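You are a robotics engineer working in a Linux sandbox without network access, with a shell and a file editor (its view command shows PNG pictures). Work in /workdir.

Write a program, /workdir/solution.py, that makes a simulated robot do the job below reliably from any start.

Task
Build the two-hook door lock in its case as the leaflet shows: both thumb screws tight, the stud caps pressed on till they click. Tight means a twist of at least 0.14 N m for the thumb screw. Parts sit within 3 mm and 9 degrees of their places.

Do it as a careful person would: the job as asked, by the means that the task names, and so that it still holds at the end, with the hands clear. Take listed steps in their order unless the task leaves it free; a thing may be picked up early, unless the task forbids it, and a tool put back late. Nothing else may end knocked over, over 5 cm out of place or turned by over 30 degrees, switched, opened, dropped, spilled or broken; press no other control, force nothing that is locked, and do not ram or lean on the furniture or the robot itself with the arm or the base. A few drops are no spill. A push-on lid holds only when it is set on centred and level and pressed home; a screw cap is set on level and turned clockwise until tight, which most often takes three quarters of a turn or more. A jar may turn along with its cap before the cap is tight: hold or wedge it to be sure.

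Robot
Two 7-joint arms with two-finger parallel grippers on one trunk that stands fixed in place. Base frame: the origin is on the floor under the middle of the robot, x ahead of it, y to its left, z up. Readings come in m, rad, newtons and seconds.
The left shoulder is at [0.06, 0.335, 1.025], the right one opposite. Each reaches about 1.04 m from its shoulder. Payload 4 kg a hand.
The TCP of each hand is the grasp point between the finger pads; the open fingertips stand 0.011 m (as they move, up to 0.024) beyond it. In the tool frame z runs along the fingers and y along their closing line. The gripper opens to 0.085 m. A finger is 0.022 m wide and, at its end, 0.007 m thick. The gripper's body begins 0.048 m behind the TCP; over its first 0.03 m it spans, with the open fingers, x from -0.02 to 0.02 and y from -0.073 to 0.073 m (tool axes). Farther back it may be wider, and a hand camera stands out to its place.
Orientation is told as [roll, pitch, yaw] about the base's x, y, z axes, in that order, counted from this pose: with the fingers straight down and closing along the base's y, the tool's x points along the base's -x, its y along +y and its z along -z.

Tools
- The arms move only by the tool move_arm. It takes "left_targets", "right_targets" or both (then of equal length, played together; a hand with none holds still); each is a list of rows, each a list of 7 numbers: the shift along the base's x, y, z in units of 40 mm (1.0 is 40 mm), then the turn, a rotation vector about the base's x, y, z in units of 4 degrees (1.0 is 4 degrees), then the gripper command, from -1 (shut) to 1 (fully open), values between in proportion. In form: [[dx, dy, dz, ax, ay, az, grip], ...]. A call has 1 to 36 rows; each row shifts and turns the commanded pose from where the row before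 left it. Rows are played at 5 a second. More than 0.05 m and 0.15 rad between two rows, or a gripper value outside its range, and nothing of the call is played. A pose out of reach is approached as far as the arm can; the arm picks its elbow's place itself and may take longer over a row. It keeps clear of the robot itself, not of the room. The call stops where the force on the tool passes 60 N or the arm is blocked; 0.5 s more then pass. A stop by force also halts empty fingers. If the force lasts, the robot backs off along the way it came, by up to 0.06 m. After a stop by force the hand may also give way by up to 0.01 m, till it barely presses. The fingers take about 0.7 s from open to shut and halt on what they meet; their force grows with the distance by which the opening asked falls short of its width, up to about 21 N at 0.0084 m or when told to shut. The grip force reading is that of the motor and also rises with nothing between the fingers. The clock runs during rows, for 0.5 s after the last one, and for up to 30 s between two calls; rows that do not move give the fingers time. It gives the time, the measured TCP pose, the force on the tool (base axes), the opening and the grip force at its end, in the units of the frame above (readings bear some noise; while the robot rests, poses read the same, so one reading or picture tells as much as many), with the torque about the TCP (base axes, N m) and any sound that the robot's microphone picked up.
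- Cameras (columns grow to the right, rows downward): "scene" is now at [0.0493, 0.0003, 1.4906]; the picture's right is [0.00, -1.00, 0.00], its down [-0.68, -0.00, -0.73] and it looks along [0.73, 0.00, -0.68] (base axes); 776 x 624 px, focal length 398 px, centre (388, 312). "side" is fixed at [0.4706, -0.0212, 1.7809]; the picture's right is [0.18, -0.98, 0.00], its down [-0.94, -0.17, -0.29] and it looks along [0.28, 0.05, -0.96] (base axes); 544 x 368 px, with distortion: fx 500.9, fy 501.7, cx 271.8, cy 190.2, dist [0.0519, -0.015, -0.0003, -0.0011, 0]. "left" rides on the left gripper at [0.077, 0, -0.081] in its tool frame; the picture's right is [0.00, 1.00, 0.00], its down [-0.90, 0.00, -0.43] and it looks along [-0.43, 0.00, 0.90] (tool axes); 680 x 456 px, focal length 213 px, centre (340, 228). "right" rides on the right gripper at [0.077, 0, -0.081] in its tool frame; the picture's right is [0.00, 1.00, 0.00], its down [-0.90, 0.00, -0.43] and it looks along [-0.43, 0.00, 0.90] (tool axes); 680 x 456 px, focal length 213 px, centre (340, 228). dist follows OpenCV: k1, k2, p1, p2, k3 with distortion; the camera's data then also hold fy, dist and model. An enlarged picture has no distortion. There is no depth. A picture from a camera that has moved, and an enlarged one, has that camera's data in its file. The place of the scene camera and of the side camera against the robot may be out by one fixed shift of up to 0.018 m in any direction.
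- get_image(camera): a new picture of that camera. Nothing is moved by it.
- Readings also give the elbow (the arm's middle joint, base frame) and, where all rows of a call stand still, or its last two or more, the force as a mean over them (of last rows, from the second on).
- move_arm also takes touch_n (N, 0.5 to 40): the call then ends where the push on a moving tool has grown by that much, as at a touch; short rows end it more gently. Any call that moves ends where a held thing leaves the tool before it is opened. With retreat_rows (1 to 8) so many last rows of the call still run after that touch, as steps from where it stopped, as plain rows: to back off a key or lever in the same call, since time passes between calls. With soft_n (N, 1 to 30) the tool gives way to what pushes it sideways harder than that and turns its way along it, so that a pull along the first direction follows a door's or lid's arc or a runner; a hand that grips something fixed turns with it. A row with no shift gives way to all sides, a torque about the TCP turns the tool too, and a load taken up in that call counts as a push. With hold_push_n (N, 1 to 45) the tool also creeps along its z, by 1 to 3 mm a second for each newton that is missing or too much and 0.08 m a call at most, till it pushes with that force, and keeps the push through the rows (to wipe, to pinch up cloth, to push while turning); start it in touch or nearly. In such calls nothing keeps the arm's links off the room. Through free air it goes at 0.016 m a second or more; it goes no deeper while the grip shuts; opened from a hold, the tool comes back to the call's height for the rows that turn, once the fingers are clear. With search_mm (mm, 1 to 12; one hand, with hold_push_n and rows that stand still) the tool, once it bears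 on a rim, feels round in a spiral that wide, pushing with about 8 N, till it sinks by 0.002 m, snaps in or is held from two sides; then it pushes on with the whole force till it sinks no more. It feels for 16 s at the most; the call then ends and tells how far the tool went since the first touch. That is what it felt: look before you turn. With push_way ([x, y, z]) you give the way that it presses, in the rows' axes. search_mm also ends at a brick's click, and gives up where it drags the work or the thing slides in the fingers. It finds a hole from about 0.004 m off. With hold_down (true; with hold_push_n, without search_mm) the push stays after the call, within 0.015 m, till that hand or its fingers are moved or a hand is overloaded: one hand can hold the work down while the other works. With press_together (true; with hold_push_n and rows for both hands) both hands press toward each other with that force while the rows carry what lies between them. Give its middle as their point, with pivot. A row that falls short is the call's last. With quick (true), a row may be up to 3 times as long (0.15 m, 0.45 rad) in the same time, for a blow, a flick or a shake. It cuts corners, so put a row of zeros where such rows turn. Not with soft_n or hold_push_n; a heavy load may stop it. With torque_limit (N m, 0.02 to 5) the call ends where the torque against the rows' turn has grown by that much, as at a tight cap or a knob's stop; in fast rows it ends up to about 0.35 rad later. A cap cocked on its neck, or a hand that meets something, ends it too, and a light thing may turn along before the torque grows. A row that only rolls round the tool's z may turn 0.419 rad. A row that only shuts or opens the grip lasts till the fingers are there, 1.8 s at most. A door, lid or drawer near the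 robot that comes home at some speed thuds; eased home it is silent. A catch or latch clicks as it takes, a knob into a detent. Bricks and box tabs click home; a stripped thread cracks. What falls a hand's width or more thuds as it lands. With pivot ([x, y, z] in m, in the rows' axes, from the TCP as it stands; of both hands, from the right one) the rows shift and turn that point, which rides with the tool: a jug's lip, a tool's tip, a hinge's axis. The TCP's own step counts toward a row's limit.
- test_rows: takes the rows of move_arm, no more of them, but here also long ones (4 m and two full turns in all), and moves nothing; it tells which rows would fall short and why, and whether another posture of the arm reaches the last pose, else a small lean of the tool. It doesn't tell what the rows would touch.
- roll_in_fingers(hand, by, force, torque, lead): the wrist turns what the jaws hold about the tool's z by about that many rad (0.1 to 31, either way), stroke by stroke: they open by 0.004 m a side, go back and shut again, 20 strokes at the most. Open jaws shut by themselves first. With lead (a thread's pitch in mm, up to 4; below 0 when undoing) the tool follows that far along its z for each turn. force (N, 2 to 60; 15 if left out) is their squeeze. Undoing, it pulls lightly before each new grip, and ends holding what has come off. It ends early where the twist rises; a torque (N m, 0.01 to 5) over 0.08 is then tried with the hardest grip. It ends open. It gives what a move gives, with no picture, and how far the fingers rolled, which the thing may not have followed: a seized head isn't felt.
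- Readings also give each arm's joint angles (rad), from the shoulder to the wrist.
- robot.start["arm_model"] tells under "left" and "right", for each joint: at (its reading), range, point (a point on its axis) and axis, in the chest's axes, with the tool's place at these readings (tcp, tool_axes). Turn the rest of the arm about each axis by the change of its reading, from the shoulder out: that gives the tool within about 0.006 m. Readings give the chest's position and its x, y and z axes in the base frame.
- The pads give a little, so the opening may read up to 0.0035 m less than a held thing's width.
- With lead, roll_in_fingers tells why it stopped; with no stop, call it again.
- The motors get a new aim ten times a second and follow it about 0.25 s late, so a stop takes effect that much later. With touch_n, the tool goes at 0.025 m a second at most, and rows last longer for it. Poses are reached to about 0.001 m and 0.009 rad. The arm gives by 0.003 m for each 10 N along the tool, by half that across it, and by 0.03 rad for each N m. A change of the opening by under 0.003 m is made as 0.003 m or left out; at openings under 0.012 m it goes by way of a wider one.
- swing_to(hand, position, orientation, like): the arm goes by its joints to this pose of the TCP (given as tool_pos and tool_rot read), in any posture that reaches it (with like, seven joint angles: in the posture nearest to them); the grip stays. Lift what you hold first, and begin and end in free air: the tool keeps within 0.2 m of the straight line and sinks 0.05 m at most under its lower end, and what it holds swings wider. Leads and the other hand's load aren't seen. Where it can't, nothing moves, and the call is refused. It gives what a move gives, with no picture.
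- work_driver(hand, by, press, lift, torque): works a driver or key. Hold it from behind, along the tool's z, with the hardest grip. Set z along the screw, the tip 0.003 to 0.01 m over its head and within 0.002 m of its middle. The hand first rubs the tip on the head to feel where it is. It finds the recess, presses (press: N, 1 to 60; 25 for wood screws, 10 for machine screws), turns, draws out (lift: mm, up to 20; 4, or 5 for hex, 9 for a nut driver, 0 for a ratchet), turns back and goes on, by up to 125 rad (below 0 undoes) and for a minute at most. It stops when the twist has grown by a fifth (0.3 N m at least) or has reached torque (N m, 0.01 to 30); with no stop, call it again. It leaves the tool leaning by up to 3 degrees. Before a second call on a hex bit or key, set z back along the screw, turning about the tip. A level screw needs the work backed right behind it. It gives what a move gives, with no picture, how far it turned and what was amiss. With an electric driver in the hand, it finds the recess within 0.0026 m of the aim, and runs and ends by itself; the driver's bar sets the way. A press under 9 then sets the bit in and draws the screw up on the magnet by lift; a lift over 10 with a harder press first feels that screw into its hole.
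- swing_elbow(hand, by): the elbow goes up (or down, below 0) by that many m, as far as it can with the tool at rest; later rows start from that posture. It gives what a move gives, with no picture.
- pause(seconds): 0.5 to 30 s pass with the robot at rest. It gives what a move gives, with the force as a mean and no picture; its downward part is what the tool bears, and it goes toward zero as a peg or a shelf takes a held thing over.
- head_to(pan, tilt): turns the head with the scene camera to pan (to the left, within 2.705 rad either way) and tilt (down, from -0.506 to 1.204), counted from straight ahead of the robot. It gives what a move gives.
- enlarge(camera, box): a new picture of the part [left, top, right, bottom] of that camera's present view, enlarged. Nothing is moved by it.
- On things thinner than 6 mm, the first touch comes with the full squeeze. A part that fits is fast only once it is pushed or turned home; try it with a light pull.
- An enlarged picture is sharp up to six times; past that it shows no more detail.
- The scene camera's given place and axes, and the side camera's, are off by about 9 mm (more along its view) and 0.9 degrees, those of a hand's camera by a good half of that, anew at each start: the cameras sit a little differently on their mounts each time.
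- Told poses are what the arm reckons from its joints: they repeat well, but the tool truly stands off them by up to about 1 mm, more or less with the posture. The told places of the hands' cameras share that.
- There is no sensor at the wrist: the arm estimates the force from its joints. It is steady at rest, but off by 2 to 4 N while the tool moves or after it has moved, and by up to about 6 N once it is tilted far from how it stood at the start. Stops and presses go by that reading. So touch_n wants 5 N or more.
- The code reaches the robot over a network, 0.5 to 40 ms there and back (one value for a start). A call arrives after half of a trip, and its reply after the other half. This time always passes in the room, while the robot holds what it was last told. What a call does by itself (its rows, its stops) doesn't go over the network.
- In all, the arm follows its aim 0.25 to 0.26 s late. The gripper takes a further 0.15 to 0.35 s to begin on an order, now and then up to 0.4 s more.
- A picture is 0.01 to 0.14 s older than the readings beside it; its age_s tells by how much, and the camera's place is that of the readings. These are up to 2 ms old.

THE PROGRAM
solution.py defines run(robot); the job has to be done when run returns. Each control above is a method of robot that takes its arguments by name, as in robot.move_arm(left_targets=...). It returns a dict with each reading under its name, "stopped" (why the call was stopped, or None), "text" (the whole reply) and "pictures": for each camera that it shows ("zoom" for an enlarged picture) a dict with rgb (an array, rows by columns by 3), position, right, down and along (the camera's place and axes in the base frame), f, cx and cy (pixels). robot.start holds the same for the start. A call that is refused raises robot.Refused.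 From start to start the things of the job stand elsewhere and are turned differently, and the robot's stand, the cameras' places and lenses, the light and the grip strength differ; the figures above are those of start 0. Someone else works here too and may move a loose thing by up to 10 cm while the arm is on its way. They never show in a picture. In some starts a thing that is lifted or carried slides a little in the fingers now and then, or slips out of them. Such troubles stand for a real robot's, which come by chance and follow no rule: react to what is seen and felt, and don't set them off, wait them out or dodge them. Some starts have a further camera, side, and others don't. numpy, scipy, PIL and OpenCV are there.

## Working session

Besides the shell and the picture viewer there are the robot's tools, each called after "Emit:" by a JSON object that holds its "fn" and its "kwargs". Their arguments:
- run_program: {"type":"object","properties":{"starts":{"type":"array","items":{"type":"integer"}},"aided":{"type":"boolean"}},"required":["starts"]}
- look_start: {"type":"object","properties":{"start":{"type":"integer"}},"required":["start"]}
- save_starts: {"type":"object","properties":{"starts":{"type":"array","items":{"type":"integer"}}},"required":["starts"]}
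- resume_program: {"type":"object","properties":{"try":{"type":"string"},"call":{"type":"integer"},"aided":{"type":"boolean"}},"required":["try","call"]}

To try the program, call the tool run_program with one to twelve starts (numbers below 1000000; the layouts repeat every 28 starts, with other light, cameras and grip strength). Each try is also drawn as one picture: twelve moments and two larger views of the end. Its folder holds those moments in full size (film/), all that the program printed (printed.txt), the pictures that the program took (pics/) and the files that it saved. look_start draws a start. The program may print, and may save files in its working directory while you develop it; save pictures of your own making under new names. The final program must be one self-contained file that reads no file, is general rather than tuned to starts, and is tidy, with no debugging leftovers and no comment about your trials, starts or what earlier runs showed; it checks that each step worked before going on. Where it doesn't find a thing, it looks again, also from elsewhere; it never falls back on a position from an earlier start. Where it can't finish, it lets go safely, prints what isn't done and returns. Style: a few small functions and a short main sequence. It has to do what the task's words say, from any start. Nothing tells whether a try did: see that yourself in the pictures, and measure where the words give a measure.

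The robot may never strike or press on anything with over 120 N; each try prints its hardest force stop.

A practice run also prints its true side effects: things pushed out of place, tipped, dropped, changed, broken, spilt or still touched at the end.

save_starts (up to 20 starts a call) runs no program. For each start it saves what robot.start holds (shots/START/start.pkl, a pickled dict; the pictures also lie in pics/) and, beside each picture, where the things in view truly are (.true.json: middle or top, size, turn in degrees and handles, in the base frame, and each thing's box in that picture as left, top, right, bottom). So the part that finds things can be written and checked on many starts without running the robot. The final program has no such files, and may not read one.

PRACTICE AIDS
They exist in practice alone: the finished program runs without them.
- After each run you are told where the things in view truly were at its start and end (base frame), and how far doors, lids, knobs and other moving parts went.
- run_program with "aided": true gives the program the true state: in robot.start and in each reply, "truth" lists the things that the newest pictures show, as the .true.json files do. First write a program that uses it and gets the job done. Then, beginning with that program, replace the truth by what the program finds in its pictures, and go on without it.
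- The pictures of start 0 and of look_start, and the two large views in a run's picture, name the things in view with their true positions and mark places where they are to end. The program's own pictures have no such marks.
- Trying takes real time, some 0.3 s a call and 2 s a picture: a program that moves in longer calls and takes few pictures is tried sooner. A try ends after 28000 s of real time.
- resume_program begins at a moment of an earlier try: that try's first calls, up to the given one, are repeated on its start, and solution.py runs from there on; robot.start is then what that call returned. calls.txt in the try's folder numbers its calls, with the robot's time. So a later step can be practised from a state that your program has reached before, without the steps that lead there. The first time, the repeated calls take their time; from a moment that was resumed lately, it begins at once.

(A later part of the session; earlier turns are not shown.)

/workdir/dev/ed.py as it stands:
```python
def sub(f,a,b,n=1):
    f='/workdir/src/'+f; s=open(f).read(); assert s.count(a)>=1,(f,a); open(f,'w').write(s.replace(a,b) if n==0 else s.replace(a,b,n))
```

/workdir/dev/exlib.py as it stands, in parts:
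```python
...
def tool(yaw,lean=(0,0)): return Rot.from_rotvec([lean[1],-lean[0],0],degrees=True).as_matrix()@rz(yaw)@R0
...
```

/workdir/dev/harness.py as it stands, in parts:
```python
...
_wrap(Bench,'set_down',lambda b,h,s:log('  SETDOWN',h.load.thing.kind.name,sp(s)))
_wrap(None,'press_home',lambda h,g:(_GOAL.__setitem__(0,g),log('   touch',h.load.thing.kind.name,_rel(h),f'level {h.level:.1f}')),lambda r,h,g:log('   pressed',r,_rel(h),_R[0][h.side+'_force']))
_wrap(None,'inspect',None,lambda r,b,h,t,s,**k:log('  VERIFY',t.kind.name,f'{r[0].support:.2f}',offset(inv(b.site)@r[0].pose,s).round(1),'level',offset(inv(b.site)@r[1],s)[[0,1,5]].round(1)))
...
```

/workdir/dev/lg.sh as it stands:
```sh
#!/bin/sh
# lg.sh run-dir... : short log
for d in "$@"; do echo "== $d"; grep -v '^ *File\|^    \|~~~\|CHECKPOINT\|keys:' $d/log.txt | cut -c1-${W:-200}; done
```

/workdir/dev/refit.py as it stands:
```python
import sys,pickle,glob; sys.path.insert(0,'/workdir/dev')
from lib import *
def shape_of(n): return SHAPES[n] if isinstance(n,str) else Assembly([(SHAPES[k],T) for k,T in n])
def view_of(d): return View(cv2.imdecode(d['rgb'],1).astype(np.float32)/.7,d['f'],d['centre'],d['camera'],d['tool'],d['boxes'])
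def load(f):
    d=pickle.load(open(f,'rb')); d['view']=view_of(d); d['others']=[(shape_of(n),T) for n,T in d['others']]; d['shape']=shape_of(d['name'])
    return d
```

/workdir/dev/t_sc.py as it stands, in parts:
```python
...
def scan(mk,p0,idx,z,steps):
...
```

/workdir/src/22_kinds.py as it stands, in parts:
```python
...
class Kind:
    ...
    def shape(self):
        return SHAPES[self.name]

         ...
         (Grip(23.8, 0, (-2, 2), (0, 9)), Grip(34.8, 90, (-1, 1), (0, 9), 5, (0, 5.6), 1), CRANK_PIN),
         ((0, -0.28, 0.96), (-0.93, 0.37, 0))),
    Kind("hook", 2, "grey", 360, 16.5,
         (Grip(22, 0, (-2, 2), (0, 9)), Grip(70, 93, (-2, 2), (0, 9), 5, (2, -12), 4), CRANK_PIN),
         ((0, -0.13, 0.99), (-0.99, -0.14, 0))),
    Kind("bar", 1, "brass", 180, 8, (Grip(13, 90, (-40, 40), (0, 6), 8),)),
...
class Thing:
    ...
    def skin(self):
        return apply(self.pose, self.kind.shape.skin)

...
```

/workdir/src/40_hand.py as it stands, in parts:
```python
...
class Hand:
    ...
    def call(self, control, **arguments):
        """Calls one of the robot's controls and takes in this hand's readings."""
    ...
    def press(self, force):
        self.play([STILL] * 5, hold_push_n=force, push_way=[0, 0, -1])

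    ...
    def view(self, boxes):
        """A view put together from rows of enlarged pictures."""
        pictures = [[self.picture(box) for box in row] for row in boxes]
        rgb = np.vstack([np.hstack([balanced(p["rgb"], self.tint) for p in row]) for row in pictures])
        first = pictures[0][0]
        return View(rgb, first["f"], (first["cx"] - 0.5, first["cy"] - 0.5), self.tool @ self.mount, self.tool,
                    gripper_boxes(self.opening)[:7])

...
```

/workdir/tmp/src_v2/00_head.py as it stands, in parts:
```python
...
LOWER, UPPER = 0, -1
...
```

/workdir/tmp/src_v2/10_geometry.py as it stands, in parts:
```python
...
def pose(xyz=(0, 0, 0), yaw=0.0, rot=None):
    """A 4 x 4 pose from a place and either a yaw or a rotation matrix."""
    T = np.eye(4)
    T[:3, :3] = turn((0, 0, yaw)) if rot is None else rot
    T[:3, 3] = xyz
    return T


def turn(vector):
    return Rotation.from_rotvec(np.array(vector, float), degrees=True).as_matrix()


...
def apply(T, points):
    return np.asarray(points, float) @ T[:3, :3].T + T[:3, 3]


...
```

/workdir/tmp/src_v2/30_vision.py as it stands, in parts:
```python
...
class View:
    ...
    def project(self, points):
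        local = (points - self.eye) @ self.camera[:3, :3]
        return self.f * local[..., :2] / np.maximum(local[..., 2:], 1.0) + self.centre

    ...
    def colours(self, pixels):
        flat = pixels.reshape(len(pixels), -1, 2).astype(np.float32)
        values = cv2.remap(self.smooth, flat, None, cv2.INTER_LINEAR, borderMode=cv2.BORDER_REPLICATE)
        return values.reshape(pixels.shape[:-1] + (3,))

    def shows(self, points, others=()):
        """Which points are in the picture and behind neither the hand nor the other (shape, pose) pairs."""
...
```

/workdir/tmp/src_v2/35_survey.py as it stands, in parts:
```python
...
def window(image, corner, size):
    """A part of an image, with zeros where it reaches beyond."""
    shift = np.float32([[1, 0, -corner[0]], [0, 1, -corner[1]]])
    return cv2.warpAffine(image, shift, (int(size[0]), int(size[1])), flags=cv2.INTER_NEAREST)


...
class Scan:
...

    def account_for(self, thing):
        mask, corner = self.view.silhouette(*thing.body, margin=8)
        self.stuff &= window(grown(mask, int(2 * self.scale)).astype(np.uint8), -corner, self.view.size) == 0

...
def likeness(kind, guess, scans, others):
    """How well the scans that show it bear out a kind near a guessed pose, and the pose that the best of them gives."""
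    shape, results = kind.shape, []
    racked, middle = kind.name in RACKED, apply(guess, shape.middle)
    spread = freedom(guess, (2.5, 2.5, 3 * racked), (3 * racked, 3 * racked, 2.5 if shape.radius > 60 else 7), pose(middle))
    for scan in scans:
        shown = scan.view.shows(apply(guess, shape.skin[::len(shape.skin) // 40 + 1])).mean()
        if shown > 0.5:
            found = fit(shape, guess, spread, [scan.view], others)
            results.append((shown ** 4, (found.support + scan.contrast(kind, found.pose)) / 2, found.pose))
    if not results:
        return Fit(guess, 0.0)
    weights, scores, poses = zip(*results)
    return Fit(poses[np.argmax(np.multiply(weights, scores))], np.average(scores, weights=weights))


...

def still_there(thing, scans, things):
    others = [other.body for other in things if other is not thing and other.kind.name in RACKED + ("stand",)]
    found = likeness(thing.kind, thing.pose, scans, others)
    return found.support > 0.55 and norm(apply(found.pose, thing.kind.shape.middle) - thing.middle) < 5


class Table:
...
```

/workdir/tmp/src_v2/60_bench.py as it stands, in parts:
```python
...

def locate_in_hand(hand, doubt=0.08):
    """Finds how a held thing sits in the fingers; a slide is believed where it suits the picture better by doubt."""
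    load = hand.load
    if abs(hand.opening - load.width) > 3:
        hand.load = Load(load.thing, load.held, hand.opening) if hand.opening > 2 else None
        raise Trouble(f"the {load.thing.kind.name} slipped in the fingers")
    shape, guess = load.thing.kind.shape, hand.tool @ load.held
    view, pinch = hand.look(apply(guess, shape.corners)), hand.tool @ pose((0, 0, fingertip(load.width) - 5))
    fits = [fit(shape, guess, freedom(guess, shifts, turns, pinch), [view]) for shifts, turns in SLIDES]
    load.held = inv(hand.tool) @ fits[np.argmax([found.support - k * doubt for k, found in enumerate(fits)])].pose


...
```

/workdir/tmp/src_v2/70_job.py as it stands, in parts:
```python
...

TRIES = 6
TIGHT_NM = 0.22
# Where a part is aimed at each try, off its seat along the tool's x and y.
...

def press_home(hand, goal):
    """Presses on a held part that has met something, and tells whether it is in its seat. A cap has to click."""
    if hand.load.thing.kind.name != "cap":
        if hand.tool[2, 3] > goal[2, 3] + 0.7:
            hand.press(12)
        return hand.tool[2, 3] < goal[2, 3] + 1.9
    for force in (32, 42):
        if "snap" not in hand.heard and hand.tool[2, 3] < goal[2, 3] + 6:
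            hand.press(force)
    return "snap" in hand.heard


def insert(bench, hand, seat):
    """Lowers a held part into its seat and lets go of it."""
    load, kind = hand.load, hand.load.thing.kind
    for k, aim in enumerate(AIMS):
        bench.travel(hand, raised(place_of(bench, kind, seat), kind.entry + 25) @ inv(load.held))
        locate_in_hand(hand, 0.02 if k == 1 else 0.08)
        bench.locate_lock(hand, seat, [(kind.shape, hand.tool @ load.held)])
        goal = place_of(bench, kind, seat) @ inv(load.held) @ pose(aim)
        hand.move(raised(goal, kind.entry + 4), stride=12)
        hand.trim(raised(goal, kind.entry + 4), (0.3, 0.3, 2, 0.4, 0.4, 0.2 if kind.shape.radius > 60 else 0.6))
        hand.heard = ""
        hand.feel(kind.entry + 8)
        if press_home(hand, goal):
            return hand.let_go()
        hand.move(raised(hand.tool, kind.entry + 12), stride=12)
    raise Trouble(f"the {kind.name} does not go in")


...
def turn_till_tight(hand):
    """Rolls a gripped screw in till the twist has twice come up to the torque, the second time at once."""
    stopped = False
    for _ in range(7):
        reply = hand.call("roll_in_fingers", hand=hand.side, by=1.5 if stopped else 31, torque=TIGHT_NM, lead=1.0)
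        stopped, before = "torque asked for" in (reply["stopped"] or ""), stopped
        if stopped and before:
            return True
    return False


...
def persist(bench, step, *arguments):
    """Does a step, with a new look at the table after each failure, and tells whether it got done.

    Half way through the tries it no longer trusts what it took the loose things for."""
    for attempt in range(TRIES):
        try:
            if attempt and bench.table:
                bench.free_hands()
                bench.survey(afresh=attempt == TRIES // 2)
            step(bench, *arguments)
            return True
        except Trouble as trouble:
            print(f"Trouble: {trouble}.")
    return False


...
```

View /workdir/tmp/lv.png

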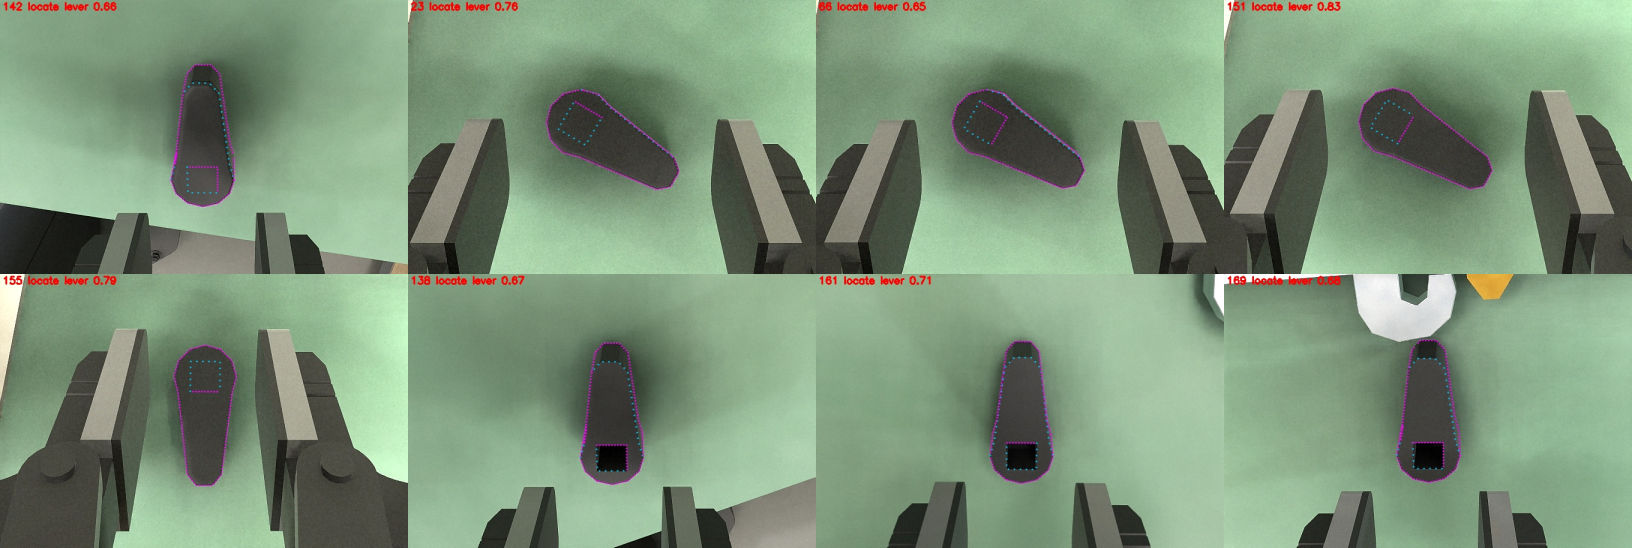

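```bash
cd /workdir && cat dev/exp3.py; W=230 dev/lg.sh runs/019_start6 runs/018_start6 runs/017_start6 | grep -v "   fit" | head -90; grep -h "rolled\|fingers rolled" runs/015_start1/log.txt runs/015_start8/log.txt | cut -c1-180
```

```text
def _exp_torque(b,robot):
  for n,screw in enumerate(named(b.lock,'screw')):
    head=screw.kind.grips[0]
    grasps = np.array([tool_pose(0, 0, head.heights[0] + 2 + fingertip(head.width), yaw) for yaw in range(0, 360, ROUND)])
    costs = np.array([hand.strain(screw.pose @ grasps) for hand in b.hands]); k,g=np.unravel_index(costs.argmin(),costs.shape)
    hand,grasp=b.use(b.hands[k]),grasps[g]; hand.asked=head.width+APPROACH
    b.travel(hand,raised(screw.pose@grasp,45)); b.locate_lock(hand,screw.seat); goal=screw.pose@grasp
    def truth(tag):
        for cam in (hand.side,'scene','left' if hand.side=='right' else 'right'):
            r=robot.get_image(camera=cam); T=r.get('truth'); T=T.get('things',T) if isinstance(T,dict) else T
            S=[t for t in T or [] if 'screw' in str(t)]
            if S: break
        log('EXP',tag,cam,len(T),[{k:v for k,v in t.items() if k not in('name','size','box')} for t in S] if tag=='first' else [[v for k,v in t.items() if 'turn' in k or 'yaw' in k or k=='middle'] for t in S])
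        return S
    if not truth('first'): return
    hand.move(raised(goal,10),stride=12); b.reach_down(hand,goal)
    for tq,by,f in ((.3,-2,21),(.06,4,15),(.1,1.5,15),(.14,1.5,15),(.18,1.5,15),(.22,1.5,15),(.3,1.5,15),(.45,1.5,60),(.45,3,60)) if n==0 else ((.45,1.5,60),(.3,-2,21),(.16,4,15),(.16,1.5,15),(.45,1.5,60)):
        hand.call('roll_in_fingers',hand=hand.side,by=by,torque=tq,lead=1.0*np.sign(by),force=f); hand.asked=hand.opening; truth((tq,by))
    hand.load=None; hand.open_to(27); hand.let_go()
def run(robot):
    r=_Robot(robot); b=Bench(r)
    try: _exp_torque(b,r)
    except Exception: log(traceback.format_exc())
    log('END')
== runs/019_start6
1148s c471 o0 resumed /workdir/runs/015_start6/ck_0471.pkl
1150s c474 o1 EXP first right 16 [{'centre': [0.708, -0.104, 0.763], 'yaw': 142.0, 'tilt': 0, 'foot_top_z': [0.752, 0.774]}, {'centre': [0.715, -0.296, 0.763], 'yaw': 120.0, 'tilt': 0, 'foot_top_z': [0.752, 0.774]}]
1154s c476 o1    reach True level -1.8->-1.8 gap 26.4 off [-0.5  0.1  0.2 -0.1  0.1 -0. ]
1165s c477 o1   text: roll_in_fingers fingers rolled: -2.007 | strokes: 2
1165s c477 o1    rolled -2 0.3 [ 708.1 -103.3  791.1] [-0.23, -0.06, -0.01] T
1165s c478 o1 EXP (0.3, -2) right 16 [[-109.0], [120.0]]
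1180s c479 o1   text: roll_in_fingers fingers rolled: 1.222 | strokes: 3 | stopped: the twist at the wrist rose to the torque asked for
1180s c479 o1    rolled 4 0.06 [ 708.6 -103.9  790.8] [-0.3, -0.32, 0.04] T
1180s c480 o1 EXP (0.06, 4) right 16 [[164.0], [120.0]]
1191s c481 o1   text: roll_in_fingers fingers rolled: 0.035 | strokes: 2 | stopped: the twist at the wrist rose to the torque asked for
1191s c481 o1    rolled 1.5 0.1 [ 708.5 -104.   790.8] [-0.5, -0.1, -0.03] T
1191s c482 o1 EXP (0.1, 1.5) right 16 [[158.0], [120.0]]
1202s c483 o1   text: roll_in_fingers fingers rolled: 0.035 | strokes: 2 | stopped: the twist at the wrist rose to the torque asked for
1202s c483 o1    rolled 1.5 0.14 [ 708.4 -103.7  790.9] [-0.16, -0.29, -0.03] T
1202s c484 o1 EXP (0.14, 1.5) right 16 [[152.0], [120.0]]
1214s c485 o1   text: roll_in_fingers fingers rolled: 0.035 | strokes: 2 | stopped: the twist at the wrist rose to the torque asked for
1214s c485 o1    rolled 1.5 0.18 [ 708.4 -103.7  791. ] [-0.08, 0.05, 0.01] T
1214s c486 o1 EXP (0.18, 1.5) right 16 [[146.0], [120.0]]
1226s c487 o1   text: roll_in_fingers fingers rolled: 0.367 | strokes: 2 | stopped: the twist at the wrist rose to the torque asked for
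1226s c487 o1    rolled 1.5 0.22 [ 708.1 -103.6  791.1] [0.12, 0.24, -0.17] T
1226s c488 o1 EXP (0.22, 1.5) right 16 [[143.0], [120.0]]
1249s c489 o1   text: roll_in_fingers fingers rolled: 1.501 | strokes: 2
1249s c489 o1    rolled 1.5 0.3 [ 707.7 -102.2  791.3] [-0.18, -0.24, -0.14] T
1249s c490 o1 EXP (0.3, 1.5) right 16 [[141.0], [120.0]]
1266s c491 o1   text: roll_in_fingers fingers rolled: 1.501 | strokes: 2
1266s c491 o1    rolled 1.5 0.45 [ 708.1 -103.4  791.4] [-0.13, 0.01, -0.07] T
1266s c492 o1 EXP (0.45, 1.5) right 16 [[140.0], [120.0]]
1295s c493 o1   text: roll_in_fingers fingers rolled: 3.002 | strokes: 3
1295s c493 o1    rolled 3 0.45 [ 708.4 -102.8  791.8] [-0.11, 0.05, 0.01] T
1295s c494 o1 EXP (0.45, 3) right 16 [[138.0], [120.0]]
1306s c501 o2 EXP first right 16 [{'centre': [0.708, -0.104, 0.763], 'yaw': 138.0, 'tilt': 0, 'foot_top_z': [0.752, 0.774]}, {'centre': [0.715, -0.296, 0.763], 'yaw': 120.0, 'tilt': 0, 'foot_top_z': [0.752, 0.774]}]
1310s c503 o2    reach True level -0.9->-0.9 gap 26.3 off [ 0.3 -0.3  0.   0.   0.2 -0.1]
1318s c504 o2   text: roll_in_fingers fingers rolled: 1.501 | strokes: 2
1318s c504 o2    rolled 1.5 0.45 [ 717.  -294.4  790.3] [-0.19, -0.33, -0.1] T
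1318s c505 o2 EXP (0.45, 1.5) right 16 [[138.0], [119.0]]
1331s c506 o2   text: roll_in_fingers fingers rolled: -2.007 | strokes: 2
1331s c506 o2    rolled -2 0.3 [ 716.1 -295.1  790.5] [-0.19, -0.16, -0.07] T
1331s c507 o2 EXP (0.3, -2) right 16 [[138.0], [-180.0]]
1346s c508 o2   text: roll_in_fingers fingers rolled: 0.716 | strokes: 2 | stopped: the twist at the wrist rose to the torque asked for
1346s c508 o2    rolled 4 0.16 [ 716.3 -295.1  790.8] [-0.07, -0.02, -0.08] T
1346s c509 o2 EXP (0.16, 4) right 16 [[138.0], [124.0]]
1358s c510 o2   text: roll_in_fingers fingers rolled: 0.035 | strokes: 2 | stopped: the twist at the wrist rose to the torque asked for
1358s c510 o2    rolled 1.5 0.16 [ 716.4 -295.3  791. ] [-0.37, -0.07, 0.06] T
1358s c511 o2 EXP (0.16, 1.5) right 16 [[138.0], [123.0]]
1367s c512 o2   text: roll_in_fingers fingers rolled: 1.501 | strokes: 2
1367s c512 o2    rolled 1.5 0.45 [ 715.9 -295.5  791. ] [0.0, -0.03, 0.02] T
1367s c513 o2 EXP (0.45, 1.5) right 16 [[138.0], [117.0]]
1370s c515 o2 END
== runs/018_start6
1148s c471 o0 resumed /workdir/runs/015_start6/ck_0471.pkl
1157s c477 o1    reach True level -1.7->-1.7 gap 27.4 off [ 0.4 -0.2 -0.8 -0.1  0.1 -0. ]
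1158s c478 o1 EXP free [0.11 0.27 0.1 ]
1161s c481 o1 EXP free cw -3:0.05 -6:-0.06 -9:0.09 open 26.7 grip 0.0 [-1.3, 2.5, 1.0]
1165s c484 o1 EXP free ccw 3:0.00 6:-0.01 9:-0.09 open 26.7 grip 0.0 [-1.0, 0.4, 2.0]
1168s c486 o1 EXP gripped [-0.16 -0.18 -0.13] 19.5
1179s c496 o1 EXP cw -2:0.14 -4:0.09 -6:0.21 -8:0.12 -10:0.02 -12:-0.05 -14:0.17 -16:0.02 -18:-0.02 -20:0.01 open 19.5 grip 21.8 [0.3, 0.2, 1.1]
1180s c497 o1 EXP opened [-0.06 -0.17 -0.01]
1182s c498 o1 EXP gripped [-0.01 -0.11  0.02]
1188s c503 o1 EXP cw big -8:0.09 -16:0.05 -24:0.03 -32:0.05 -40:0.08 open 20.1 grip 21.9 [-0.8, -2.8, 1.1]
1190s c504 o1 EXP opened [-0.12 -0.2  -0.12]
1191s c505 o1 EXP gripped [-0.29  0.07 -0.22]
1203s c515 o1 EXP ccw 1:-0.16 3:-0.12 6:-0.16 8:-0.12 10:-0.06 12:-0.17 14:-0.12 15:-0.12 17:-0.09 19:-0.19 open 20.1 grip 22.4 [0.9, 0.4, 2.8]
1209s c521 o1 EXP ccw big 8:-0.14 16:-0.22 24:-0.29 32:-0.04 40:-0.11 48:0.06 open 19.5 grip 21.3 [-0.6, 1.9, 2.0]
1211s c522 o1 EXP opened [-0.41 -0.32  0.12]
1226s c523 o1   text: roll_in_fingers fingers rolled: 0.681 | strokes: 2 | stopped: the twist at the wrist rose to the torque asked for
1226s c523 o1    rolled 6 0.22 [ 708.6 -102.3  791.5] [-0.26, 0.06, -0.05] T
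1237s c524 o1   text: roll_in_fingers fingers rolled: 0.035 | strokes: 2 | stopped: the twist at the wrist rose to the torque asked for
1237s c524 o1    rolled 1.5 0.22 [ 708.5 -102.6  791.7] [-0.27, -0.51, -0.13] T
1252s c525 o1   text: roll_in_fingers fingers rolled: 1.501 | strokes: 2
1252s c525 o1    rolled 1.5 0.3 [ 708.6 -103.3  792.1] [-0.25, 0.01, -0.07] T
1266s c526 o1   text: roll_in_fingers fingers rolled: 1.501 | strokes: 2
1266s c526 o1    rolled 1.5 0.45 [ 710.8 -101.9  792.2] [-0.35, -0.15, -0.11] T
1287s c527 o1   text: roll_in_fingers fingers rolled: 1.501 | strokes: 2
1287s c527 o1    rolled 1.5 0.8 [ 709.2 -103.7  792.8] [0.04, -0.11, 0.06] T
1288s c528 o1 EXP free [ 0.05 -0.12  0.06]
1289s c529 o1 EXP gripped [-0.07 -0.1   0.1 ]
1301s c539 o1 EXP ccw 2:-0.14 4:-0.03 6:-0.02 8:-0.04 10:-0.07 12:-0.12 14:-0.06 16:-0.07 18:-0.11 20:-0.07 open 19.5 grip 22.0 [-1.0, 0.7, 1.4]
1304s c542 o1 EXP ccw big 8:-0.11 16:-0.13 24:-0.03 open 19.5 grip 22.2 [1.0, 0.0, 0.9]
1325s c560 o1 EXP cw -4:0.04 -8:0.07 -12:0.10 -16:0.04 -20:0.06 -24:0.17 -27:0.08 -31:0.11 -35:-0.02 -39:0.05 -44:0.01 -48:0.05 -52:0.12 -56:0.23 -60:0.12 -63:0.06 -68:0.11 -72:0.09 open 19.5 grip 22.4 [0.8, 1.2, 0.2]
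1341s c568 o2    reach True level -0.8->-0.8 gap 27.4 off [ 0.5 -0.2  0.1  0.   0.   0.1]
1342s c569 o2 EXP free [-0.15 -0.02  0.02]
1346s c572 o2 EXP free cw -3:0.08 -6:-0.07 -9:-0.08 open 26.7 grip 0.1 [-0.6, 0.8, 0.5]
1349s c575 o2 EXP free ccw 3:0.09 6:0.03 9:0.06 open 26.7 grip 0.1 [0.4, 1.3, 0.7]
1352s c577 o2 EXP gripped [-0.2   0.08 -0.02] 20.1
1364s c587 o2 EXP ccw 2:-0.04 4:-0.11 6:-0.15 8:-0.12 10:-0.17 12:-0.19 14:-0.11 16:-0.21 18:-0.24 20:-0.21 open 19.5 grip 21.8 [-0.3, -1.8, 2.2]
1370s c593 o2 EXP ccw big 8:-0.06 16:-0.15 24:-0.18 32:-0.16 40:0.01 48:0.02 open 19.5 grip 21.6 [-1.4, -0.2, 0.6]
1372s c594 o2 EXP opened [-0.12 -0.12  0.01]
1387s c595 o2   text: roll_in_fingers fingers rolled: 0.925 | strokes: 2 | stopped: the twist at the wrist rose to the torque asked for
1387s c595 o2    rolled 6 0.22 [ 716.  -295.1  791.9] [-0.24, -0.16, -0.16] T
1297s c717 o121   text: roll_in_fingers fingers rolled: 17.977 | strokes: 6
1297s c717 o121    rolled 31 0.22 [534.1 146.8 794.8] [0.1, 0.29, -0.07] None
1368s c718 o121   text: roll_in_fingers fingers rolled: 15.708 | strokes: 6
1368s c718 o121    rolled 31 0.22 [533.4 147.3 791.6] [0.07, 0.07, -0.13] None
1406s c719 o121   text: roll_in_fingers fingers rolled: 4.573 | strokes: 4 | stopped: the twist at the wrist rose to the torque asked for
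1406s c719 o121    rolled 31 0.22 [533.7 146.9 791.5] [-0.09, -0.08, 0.04] None
1418s c720 o121   text: roll_in_fingers fingers rolled: 0.14 | strokes: 2 | stopped: the twist at the wrist rose to the torque asked for
1418s c720 o121    rolled 1.5 0.22 [533.6 147.2 791.5] [0.01, 0.0, -0.06] None
1492s c732 o124   text: roll_in_fingers fingers rolled: 14.486 | strokes: 6
1492s c732 o124    rolled 31 0.22 [531. -45. 795.] [0.11, 0.16, -0.21] None
1563s c733 o124   text: roll_in_fingers fingers rolled: 15.533 | strokes: 6
1563s c733 o124    rolled 31 0.22 [530.8 -44.9 793.8] [-0.25, 0.26, -0.05] None
1622s c734 o124   text: roll_in_fingers fingers rolled: 8.098 | strokes: 6 | stopped: the twist at the wrist rose to the torque asked for
1622s c734 o124    rolled 31 0.22 [530.5 -45.5 793.4] [0.09, -0.15, -0.09] None
1634s c735 o124   text: roll_in_fingers fingers rolled: 0.035 | strokes: 2 | stopped: the twist at the wrist rose to the torque asked for
1634s c735 o124    rolled 1.5 0.22 [530.7 -44.8 793.8] [0.03, 0.05, -0.08] None
1557s c837 o130   text: roll_in_fingers fingers rolled: 16.93 | strokes: 6
1557s c837 o130    rolled 31 0.22 [678.4 -51.7 794.2] [0.15, 0.01, -0.18] None
1628s c838 o130   text: roll_in_fingers fingers rolled: 15.708 | strokes: 6
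1628s c838 o130    rolled 31 0.22 [679.6 -51.1 793.4] [-0.04, -0.14, -0.02] None
1675s c839 o130   text: roll_in_fingers fingers rolled: 5.864 | strokes: 5 | stopped: the twist at the wrist rose to the torque asked for
1675s c839 o130    rolled 31 0.22 [678.7 -51.4 792.6] [0.16, 0.04, -0.14] None
1686s c840 o130   text: roll_in_fingers fingers rolled: 0.035 | strokes: 2 | stopped: the twist at the wrist rose to the torque asked for
1686s c840 o130    rolled 1.5 0.22 [678.6 -51.  793. ] [0.07, 0.31, -0.09] None
1773s c853 o133   text: roll_in_fingers fingers rolled: 17.628 | strokes: 6
1773s c853 o133    rolled 31 0.22 [ 618.2 -234.5  794.3] [0.1, 0.17, -0.24] None
1844s c854 o133   text: roll_in_fingers fingers rolled: 15.533 | strokes: 6
1844s c854 o133    rolled 31 0.22 [ 618.2 -234.8  793.3] [0.14, 0.13, -0.2] None
1883s c855 o133   text: roll_in_fingers fingers rolled: 5.358 | strokes: 4 | stopped: the twist at the wrist rose to the torque asked for
1883s c855 o133    rolled 31 0.22 [ 617.9 -233.9  793.1] [0.1, 0.08, -0.06] None
1894s c856 o133   text: roll_in_fingers fingers rolled: 0.035 | strokes: 2 | stopped: the twist at the wrist rose to the torque asked for
1894s c856 o133    rolled 1.5 0.22 [ 617.7 -233.8  793.2] [0.0, 0.09, -0.15] None
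```

```bash
cd /workdir/dev && cp -r ../src ../tmp/src_v2b && python - <<'EOF'
from ed import sub
# 1. seated threshold
sub('70_job.py','''def press_home(hand, goal):
    """Presses on a held part that has met something, and tells whether it is in its seat. A cap has to click."""
    if hand.load.thing.kind.name != "cap":
        if hand.tool[2, 3] > goal[2, 3] + 0.7:
            hand.press(12)
        return hand.tool[2, 3] < goal[2, 3] + 1.9
''','''def press_home(hand, goal, short):
    """Presses on a held part that has met something, and tells whether it is at most short of its seat.

    A cap has to click."""
    if hand.load.thing.kind.name != "cap":
        if hand.tool[2, 3] > goal[2, 3] + 0.7:
            hand.press(12)
        return hand.tool[2, 3] < goal[2, 3] + short
''')
sub('70_job.py','if press_home(hand, goal):','if press_home(hand, goal, min(4 + k, 6)):')
# 2. tighten
sub('70_job.py','''    """Rolls a gripped screw in till the twist has twice come up to the torque, the second time at once."""
    stopped = False
    for _ in range(7):
        reply = hand.call("roll_in_fingers", hand=hand.side, by=1.5 if stopped else 31, torque=TIGHT_NM, lead=1.0)
        stopped, before = "torque asked for" in (reply["stopped"] or ""), stopped
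        if stopped and before:
            return True
    return False
''','''    """Rolls a gripped screw in till it is tight, gives it a last hard twist, and tells whether it then stays tight."""
    def resists(by, torque):
        reply = hand.call("roll_in_fingers", hand=hand.side, by=by, torque=torque, lead=1.0)
        return "torque asked for" in (reply["stopped"] or "")

    for _ in range(6):
        if resists(31, TIGHT_NM):
            resists(1, LAST_TWIST_NM)
            if resists(1, TIGHT_NM):
                return True
    return False
''')
sub('70_job.py','TRIES = 6\nTIGHT_NM = 0.22','TRIES = 10\nTIGHT_NM, LAST_TWIST_NM = 0.15, 0.25')
sub('70_job.py','Half way through the tries it no longer','At every fourth try it no longer')
sub('70_job.py','afresh=attempt == TRIES // 2','afresh=attempt % 4 == 0')
# drops
sub('22_kinds.py','''         ((0, -0.28, 0.96), (-0.93, 0.37, 0))),''','''         ((0, -0.28, 0.96), (-0.93, 0.37, 0)), 1.5),''')
sub('22_kinds.py','''         ((0, -0.13, 0.99), (-0.99, -0.14, 0))),''','''         ((0, -0.13, 0.99), (-0.99, -0.14, 0)), 2.5),''')
# 5. keep what no scan shows
sub('35_survey.py','''    found = likeness(thing.kind, thing.pose, scans, others)
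    return found.support > 0.55 and norm(apply(found.pose, thing.kind.shape.middle) - thing.middle) < 5
''','''    found = likeness(thing.kind, thing.pose, scans, others)
    in_place = found.support > 0.55 and norm(apply(found.pose, thing.kind.shape.middle) - thing.middle) < 5
    return in_place or all(scan.shown(*thing.body) < 0.9 for scan in scans)
''')
sub('35_survey.py','''        shown = scan.view.shows(apply(guess, shape.skin[::len(shape.skin) // 40 + 1])).mean()
''','''        shown = scan.shown(shape, guess)
''')
sub('35_survey.py','''    def account_for(self, thing):
        mask''','''    def shown(self, shape, T):
        """The share of a body that is in view."""
        return self.view.shows(apply(T, shape.skin[::len(shape.skin) // 40 + 1])).mean()

    def account_for(self, thing):
        mask''')
sub('35_survey.py','''def still_there(thing, scans, things):
''','''def still_there(thing, scans, things):
    """Whether the scans show a thing where it was, or can't tell."""
''')
EOF
cd .. && sed -i "s/_wrap(None,'press_home',lambda h,g:(/_wrap(None,'press_home',lambda h,g,s:(/; s/,lambda r,h,g:log('   pressed'/,lambda r,h,g,s:log('   pressed'/" dev/harness.py && grep -n press_home dev/harness.py | cut -c1-250; grep -h "fit locate guide\|fit locate plunger\|fit locate detent\|fit locate cyl\|fit locate cap\|fit locate spindle\|fit locate handle\|fit locate screw" runs/015_start6/log.txt | cut -c1-80; cat dev/lib.py | head -30
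```

```text
62:_wrap(None,'press_home',lambda h,g,s:(_GOAL.__setitem__(0,g),log('   touch',h.load.thing.kind.name,_rel(h),f'level {h.level:.1f}')),lambda r,h,g,s:log('   pressed',r,_rel(h),_R[0][h.side+'_force']))
81s c43 o1    fit locate plunger 0.58 [ 0.2  3.4  0.5  0.   0.  -0.1]
123s c66 o6    fit locate detent 0.66 [ 0.6 -4.1  0.3  0.   0.  -1. ]
186s c105 o13    fit locate guide 0.71 [-0.7  3.2  0.   0.   0.  -0.4]
215s c125 o18    fit locate guide 0.73 [-1.8  1.9  0.1  0.   0.   0.7]
662s c401 o71    fit locate screw 0.64 [-0.5  2.7 -0.   0.   0.  -1.3]
689s c421 o76    fit locate screw 0.65 [ 0.3  1.5 -0.   0.   0.  -1.1]
1198s c497 o92    fit locate spindle 0.62 [-1.1  0.6  0.   0.   0.   0.5]
1331s c561 o104    fit locate cylinder 0.63 [ 1.   0.7 -0.2  0.   0.   0.4] | 0.
1393s c586 o109    fit locate handle 0.79 [ 0.8  1.5 -0.1  0.   0.  -0.1]
1545s c682 o123    fit locate handle 0.76 [ 0.8 -0.4  0.3  0.   0.   0.2] | 0.76
1548s c684 o124    fit locate handle 0.73 [-0.1  0.3  0.4  0.   0.  -0. ]
1583s c704 o129    fit locate cap 0.86 [ 1.  -0.3  0.   0.   0.  -0.1]
1628s c729 o134    fit locate cap 0.76 [-1.5  4.9  0.1  0.   0.   0.1]
import sys,glob,pickle,json,time,os
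sys.path.insert(0,'/workdir')
for f in sorted(glob.glob('/workdir/src/*.py')): exec(compile(open(f).read(),f,'exec'))
from mont import mont
np.set_printoptions(suppress=True,linewidth=200,precision=2)
def told(p): return pose(np.array(p['position'])*1e3,rot=np.array([p['right'],p['down'],p['along']]).T)
def draw(v,items,im=None,r=12,others=()):
    im=v.rgb[:,:,::-1].clip(0,255).astype(np.uint8).copy() if im is None else im
    for shape,T in items:
        c=contour(shape,T,v,others,spacing=4,most=900)
        for u,o in zip(v.project(c.points),c.outline): cv2.circle(im,tuple(np.round(u*16).astype(int)),r,(255,0,255) if o else (255,200,0),-1,cv2.LINE_AA,4)
    return im
NAMES={'lock case':'case','lock hook':'hook','guide block':'guide','drive hub':'hub','strike plunger':'plunger','detent block':'detent','drive bar':'bar','faceplate':'faceplate','lock cover':'cover','square spindle':'spindle','backplate':'backplate','key cylinder':'cylinder','thumb lever':'lever','pull handle':'handle','thumb screw':'screw','stud cap':'cap'}
def truth_pose(t):
    k=NAMES[t['name']]; s=SHAPES[k]
    return k,pose(np.array(t['centre'])*1e3,t['yaw'])@pose(-s.middle)
def truth(k):
    out={}
    for f in glob.glob(f'/workdir/shots/{k%28}/pics/*.true.json'):
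        for t in json.load(open(f))['things']:
            if t['name'] in NAMES: out[tuple(t['centre'])]=truth_pose(t)+(t['tilt'],)
    return list(out.values())
```

```bash
cd /workdir && sed -i 's/scan.shown(\*thing.body) < 0.9/scan.shown(*thing.body) < 0.7/' src/35_survey.py && python - <<'EOF'
import sys; sys.path.insert(0,'dev')
from refit import *
ims=[]
for n in (1,6,13,71,92,104,109,129):
    d=load(f'runs/015_start6/f{n:03d}.pkl'); v=d['view']; im=(v.rgb*.9).clip(0,255).astype(np.uint8)[:,:,::-1]
    if n!=109:
        c=v.project(apply(d['found'],d['shape'].middle)).astype(int); im=cv2.resize(window(im,c-(170,114),(340,228)),(680,456),interpolation=cv2.INTER_CUBIC)
    ims.append(im)
cv2.imwrite('tmp/parts.png',cv2.resize(np.vstack([np.hstack(ims[:4]),np.hstack(ims[4:])]),None,fx=.7,fy=.7,interpolation=cv2.INTER_AREA))
EOF
```

```text
(no output)
```

View /workdir/tmp/parts.png

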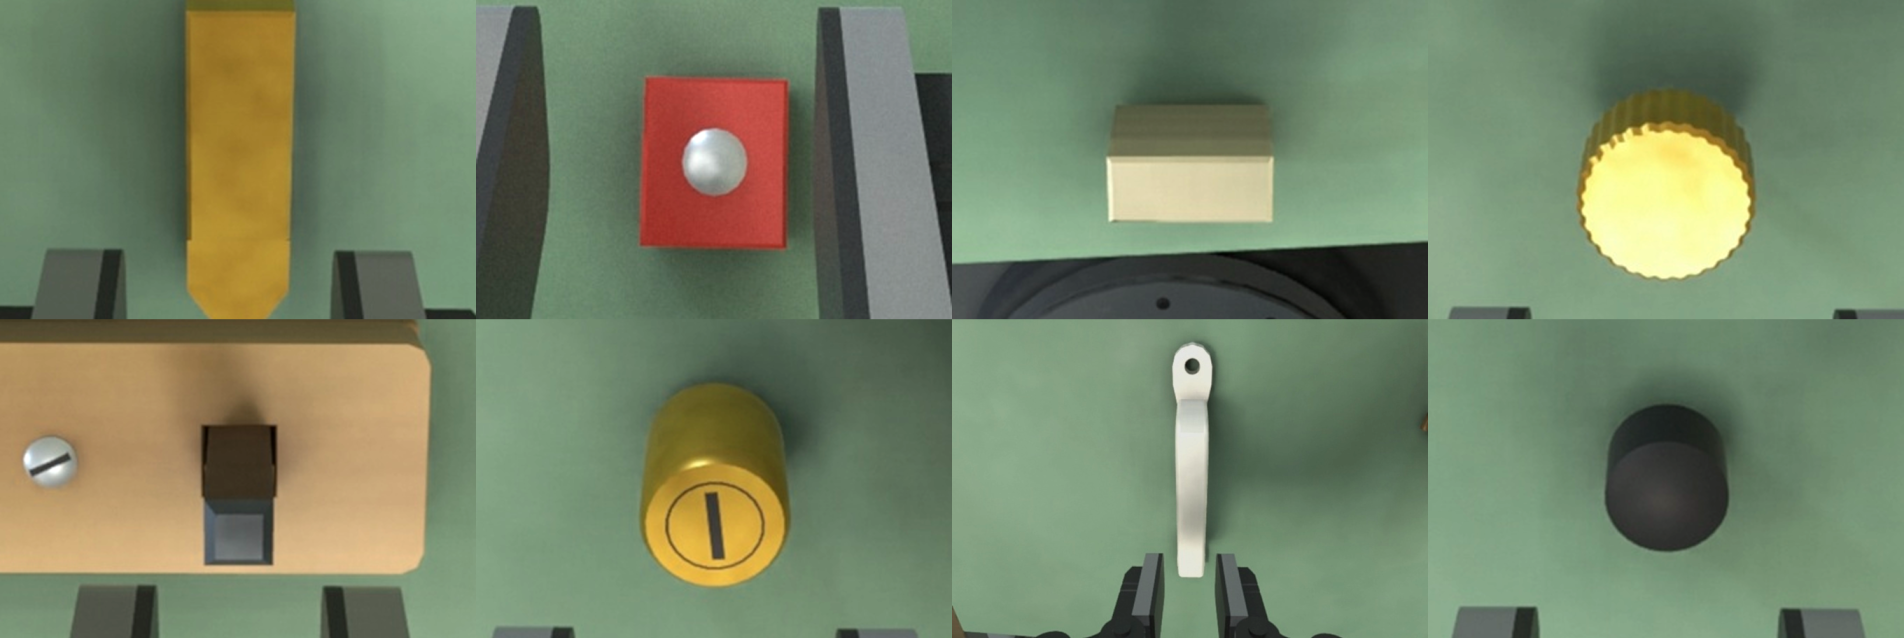

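```bash
cd /workdir/dev && python - <<'EOF'
from ed import sub
sub('60_bench.py','''def locate_in_hand(hand''','''def mark_contrast(shape, T, view):
    """How the hole or mark that is a shape's last solid stands out in a view; None where T does not turn one up."""
    mark = shape.solids[-1]
    if not mark.hole or T[2, 2] * (1 if mark.rim == UPPER else -1) < 0.9:
        return None
    middle = mark.rings[mark.rim].mean(0)
    inside, outside = (view.colours(view.project(apply(T, middle + size * (mark.rings[mark.rim] - middle)))[None]).mean(1)
                       for size in (0.5, 1.4))
    return norm(inside - outside) / norm(inside + outside)


def locate_in_hand(hand''')
EOF
python - <<'EOF'
import sys; sys.path.insert(0,'dev')
from refit import *
from collections import defaultdict
R=defaultdict(list)
for f in sorted(glob.glob('/workdir/runs/015_start*/f*.pkl')):
    d=pickle.load(open(f,'rb'))
    if d['who']=='locate' and d['name'] in('lever','cap','detent','cylinder'):
        d=load(f); sh=d['shape']; T=d['found']; 
        F=T@pose((0,0,sh.high[2]),rot=turn((180,0,0)))
        c=[mark_contrast(sh,t,d['view']) for t in (T,F)]
        R[d['name']].append((f[-14:-4],round(T[2,2]),[x and round(float(x),3) for x in c]))
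for k,v in R.items():
    print(k)
    for x in v: print('  ',x)
EOF
```

```text
detent
   ('tart1/f012', 1, [0.359, None])
   ('tart2/f010', 1, [0.306, None])
   ('tart6/f006', 1, [0.353, None])
   ('tart8/f008', 1, [0.362, None])
   ('tart8/f022', 1, [0.336, None])
   ('tart8/f024', 1, [0.297, None])
   ('tart8/f038', 1, [0.387, None])
   ('tart8/f039', 1, [0.381, None])
   ('tart8/f058', 1, [0.385, None])
   ('tart8/f067', 1, [0.335, None])
lever
   ('tart1/f137', 1, [None, 0.131])
   ('tart1/f138', -1, [0.821, None])
   ('tart1/f139', -1, [0.628, None])
   ('tart1/f141', 0, [None, None])
   ('tart1/f142', -1, [0.071, None])
   ('tart1/f143', -1, [0.027, None])
   ('tart1/f145', 0, [None, None])
   ('tart1/f147', 1, [None, 0.891])
   ('tart1/f161', -1, [0.705, None])
   ('tart1/f166', -1, [0.735, None])
   ('tart1/f168', -1, [0.784, None])
   ('tart1/f169', -1, [0.83, None])
   ('tart1/f170', -1, [0.879, None])
   ('tart1/f172', -1, [0.718, None])
   ('tart1/f174', 0, [None, None])
   ('tart1/f176', 1, [None, 0.255])
   ('tart2/f060', -1, [0.026, None])
   ('tart6/f097', 1, [None, 0.022])
   ('tart6/f099', 1, [None, 0.034])
   ('tart8/f023', -1, [0.021, None])
   ('tart8/f066', -1, [0.025, None])
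   ('tart8/f148', 0, [None, None])
   ('tart8/f151', -1, [0.021, None])
   ('tart8/f154', 1, [None, 0.036])
   ('tart8/f155', -1, [0.026, None])
   ('tart8/f156', 1, [None, 0.009])
   ('tart8/f158', 1, [None, 0.252])
cylinder
   ('tart1/f162', 1, [0.509, None])
   ('tart1/f181', 1, [0.495, None])
   ('tart2/f067', 1, [0.473, None])
   ('tart6/f104', 1, [0.452, None])
   ('tart8/f060', 1, [0.459, None])
   ('tart8/f152', 1, [0.299, None])
   ('tart8/f163', 1, [0.513, None])
cap
   ('tart1/f163', 1, [None, 0.065])
   ('tart1/f164', 1, [None, 0.125])
   ('tart1/f191', 1, [None, 0.111])
   ('tart1/f196', 1, [None, 0.054])
   ('tart1/f197', 0, [None, None])
   ('tart1/f198', 0, [None, None])
   ('tart1/f199', 0, [None, None])
   ('tart1/f200', 0, [None, None])
   ('tart1/f201', 0, [None, None])
   ('tart1/f202', 0, [None, None])
   ('tart1/f204', 0, [None, None])
   ('tart1/f206', 0, [None, None])
   ('tart1/f207', 0, [None, None])
   ('tart1/f208', 0, [None, None])
   ('tart1/f210', 1, [None, 0.028])
   ('tart1/f211', 1, [None, 0.12])
   ('tart1/f212', 1, [None, 0.122])
   ('tart2/f052', 1, [None, 0.091])
   ('tart2/f055', 1, [None, 0.051])
   ('tart2/f062', 1, [None, 0.05])
   ('tart2/f068', 1, [None, 0.088])
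   ('tart6/f129', 1, [None, 0.105])
   ('tart6/f134', 1, [None, 0.059])
   ('tart8/f063', 0, [None, None])
   ('tart8/f065', 1, [None, 0.119])
   ('tart8/f149', 1, [None, 0.111])
   ('tart8/f153', 1, [None, 0.006])
   ('tart8/f173', 1, [None, 0.086])
   ('tart8/f178', 1, [None, 0.112])
```

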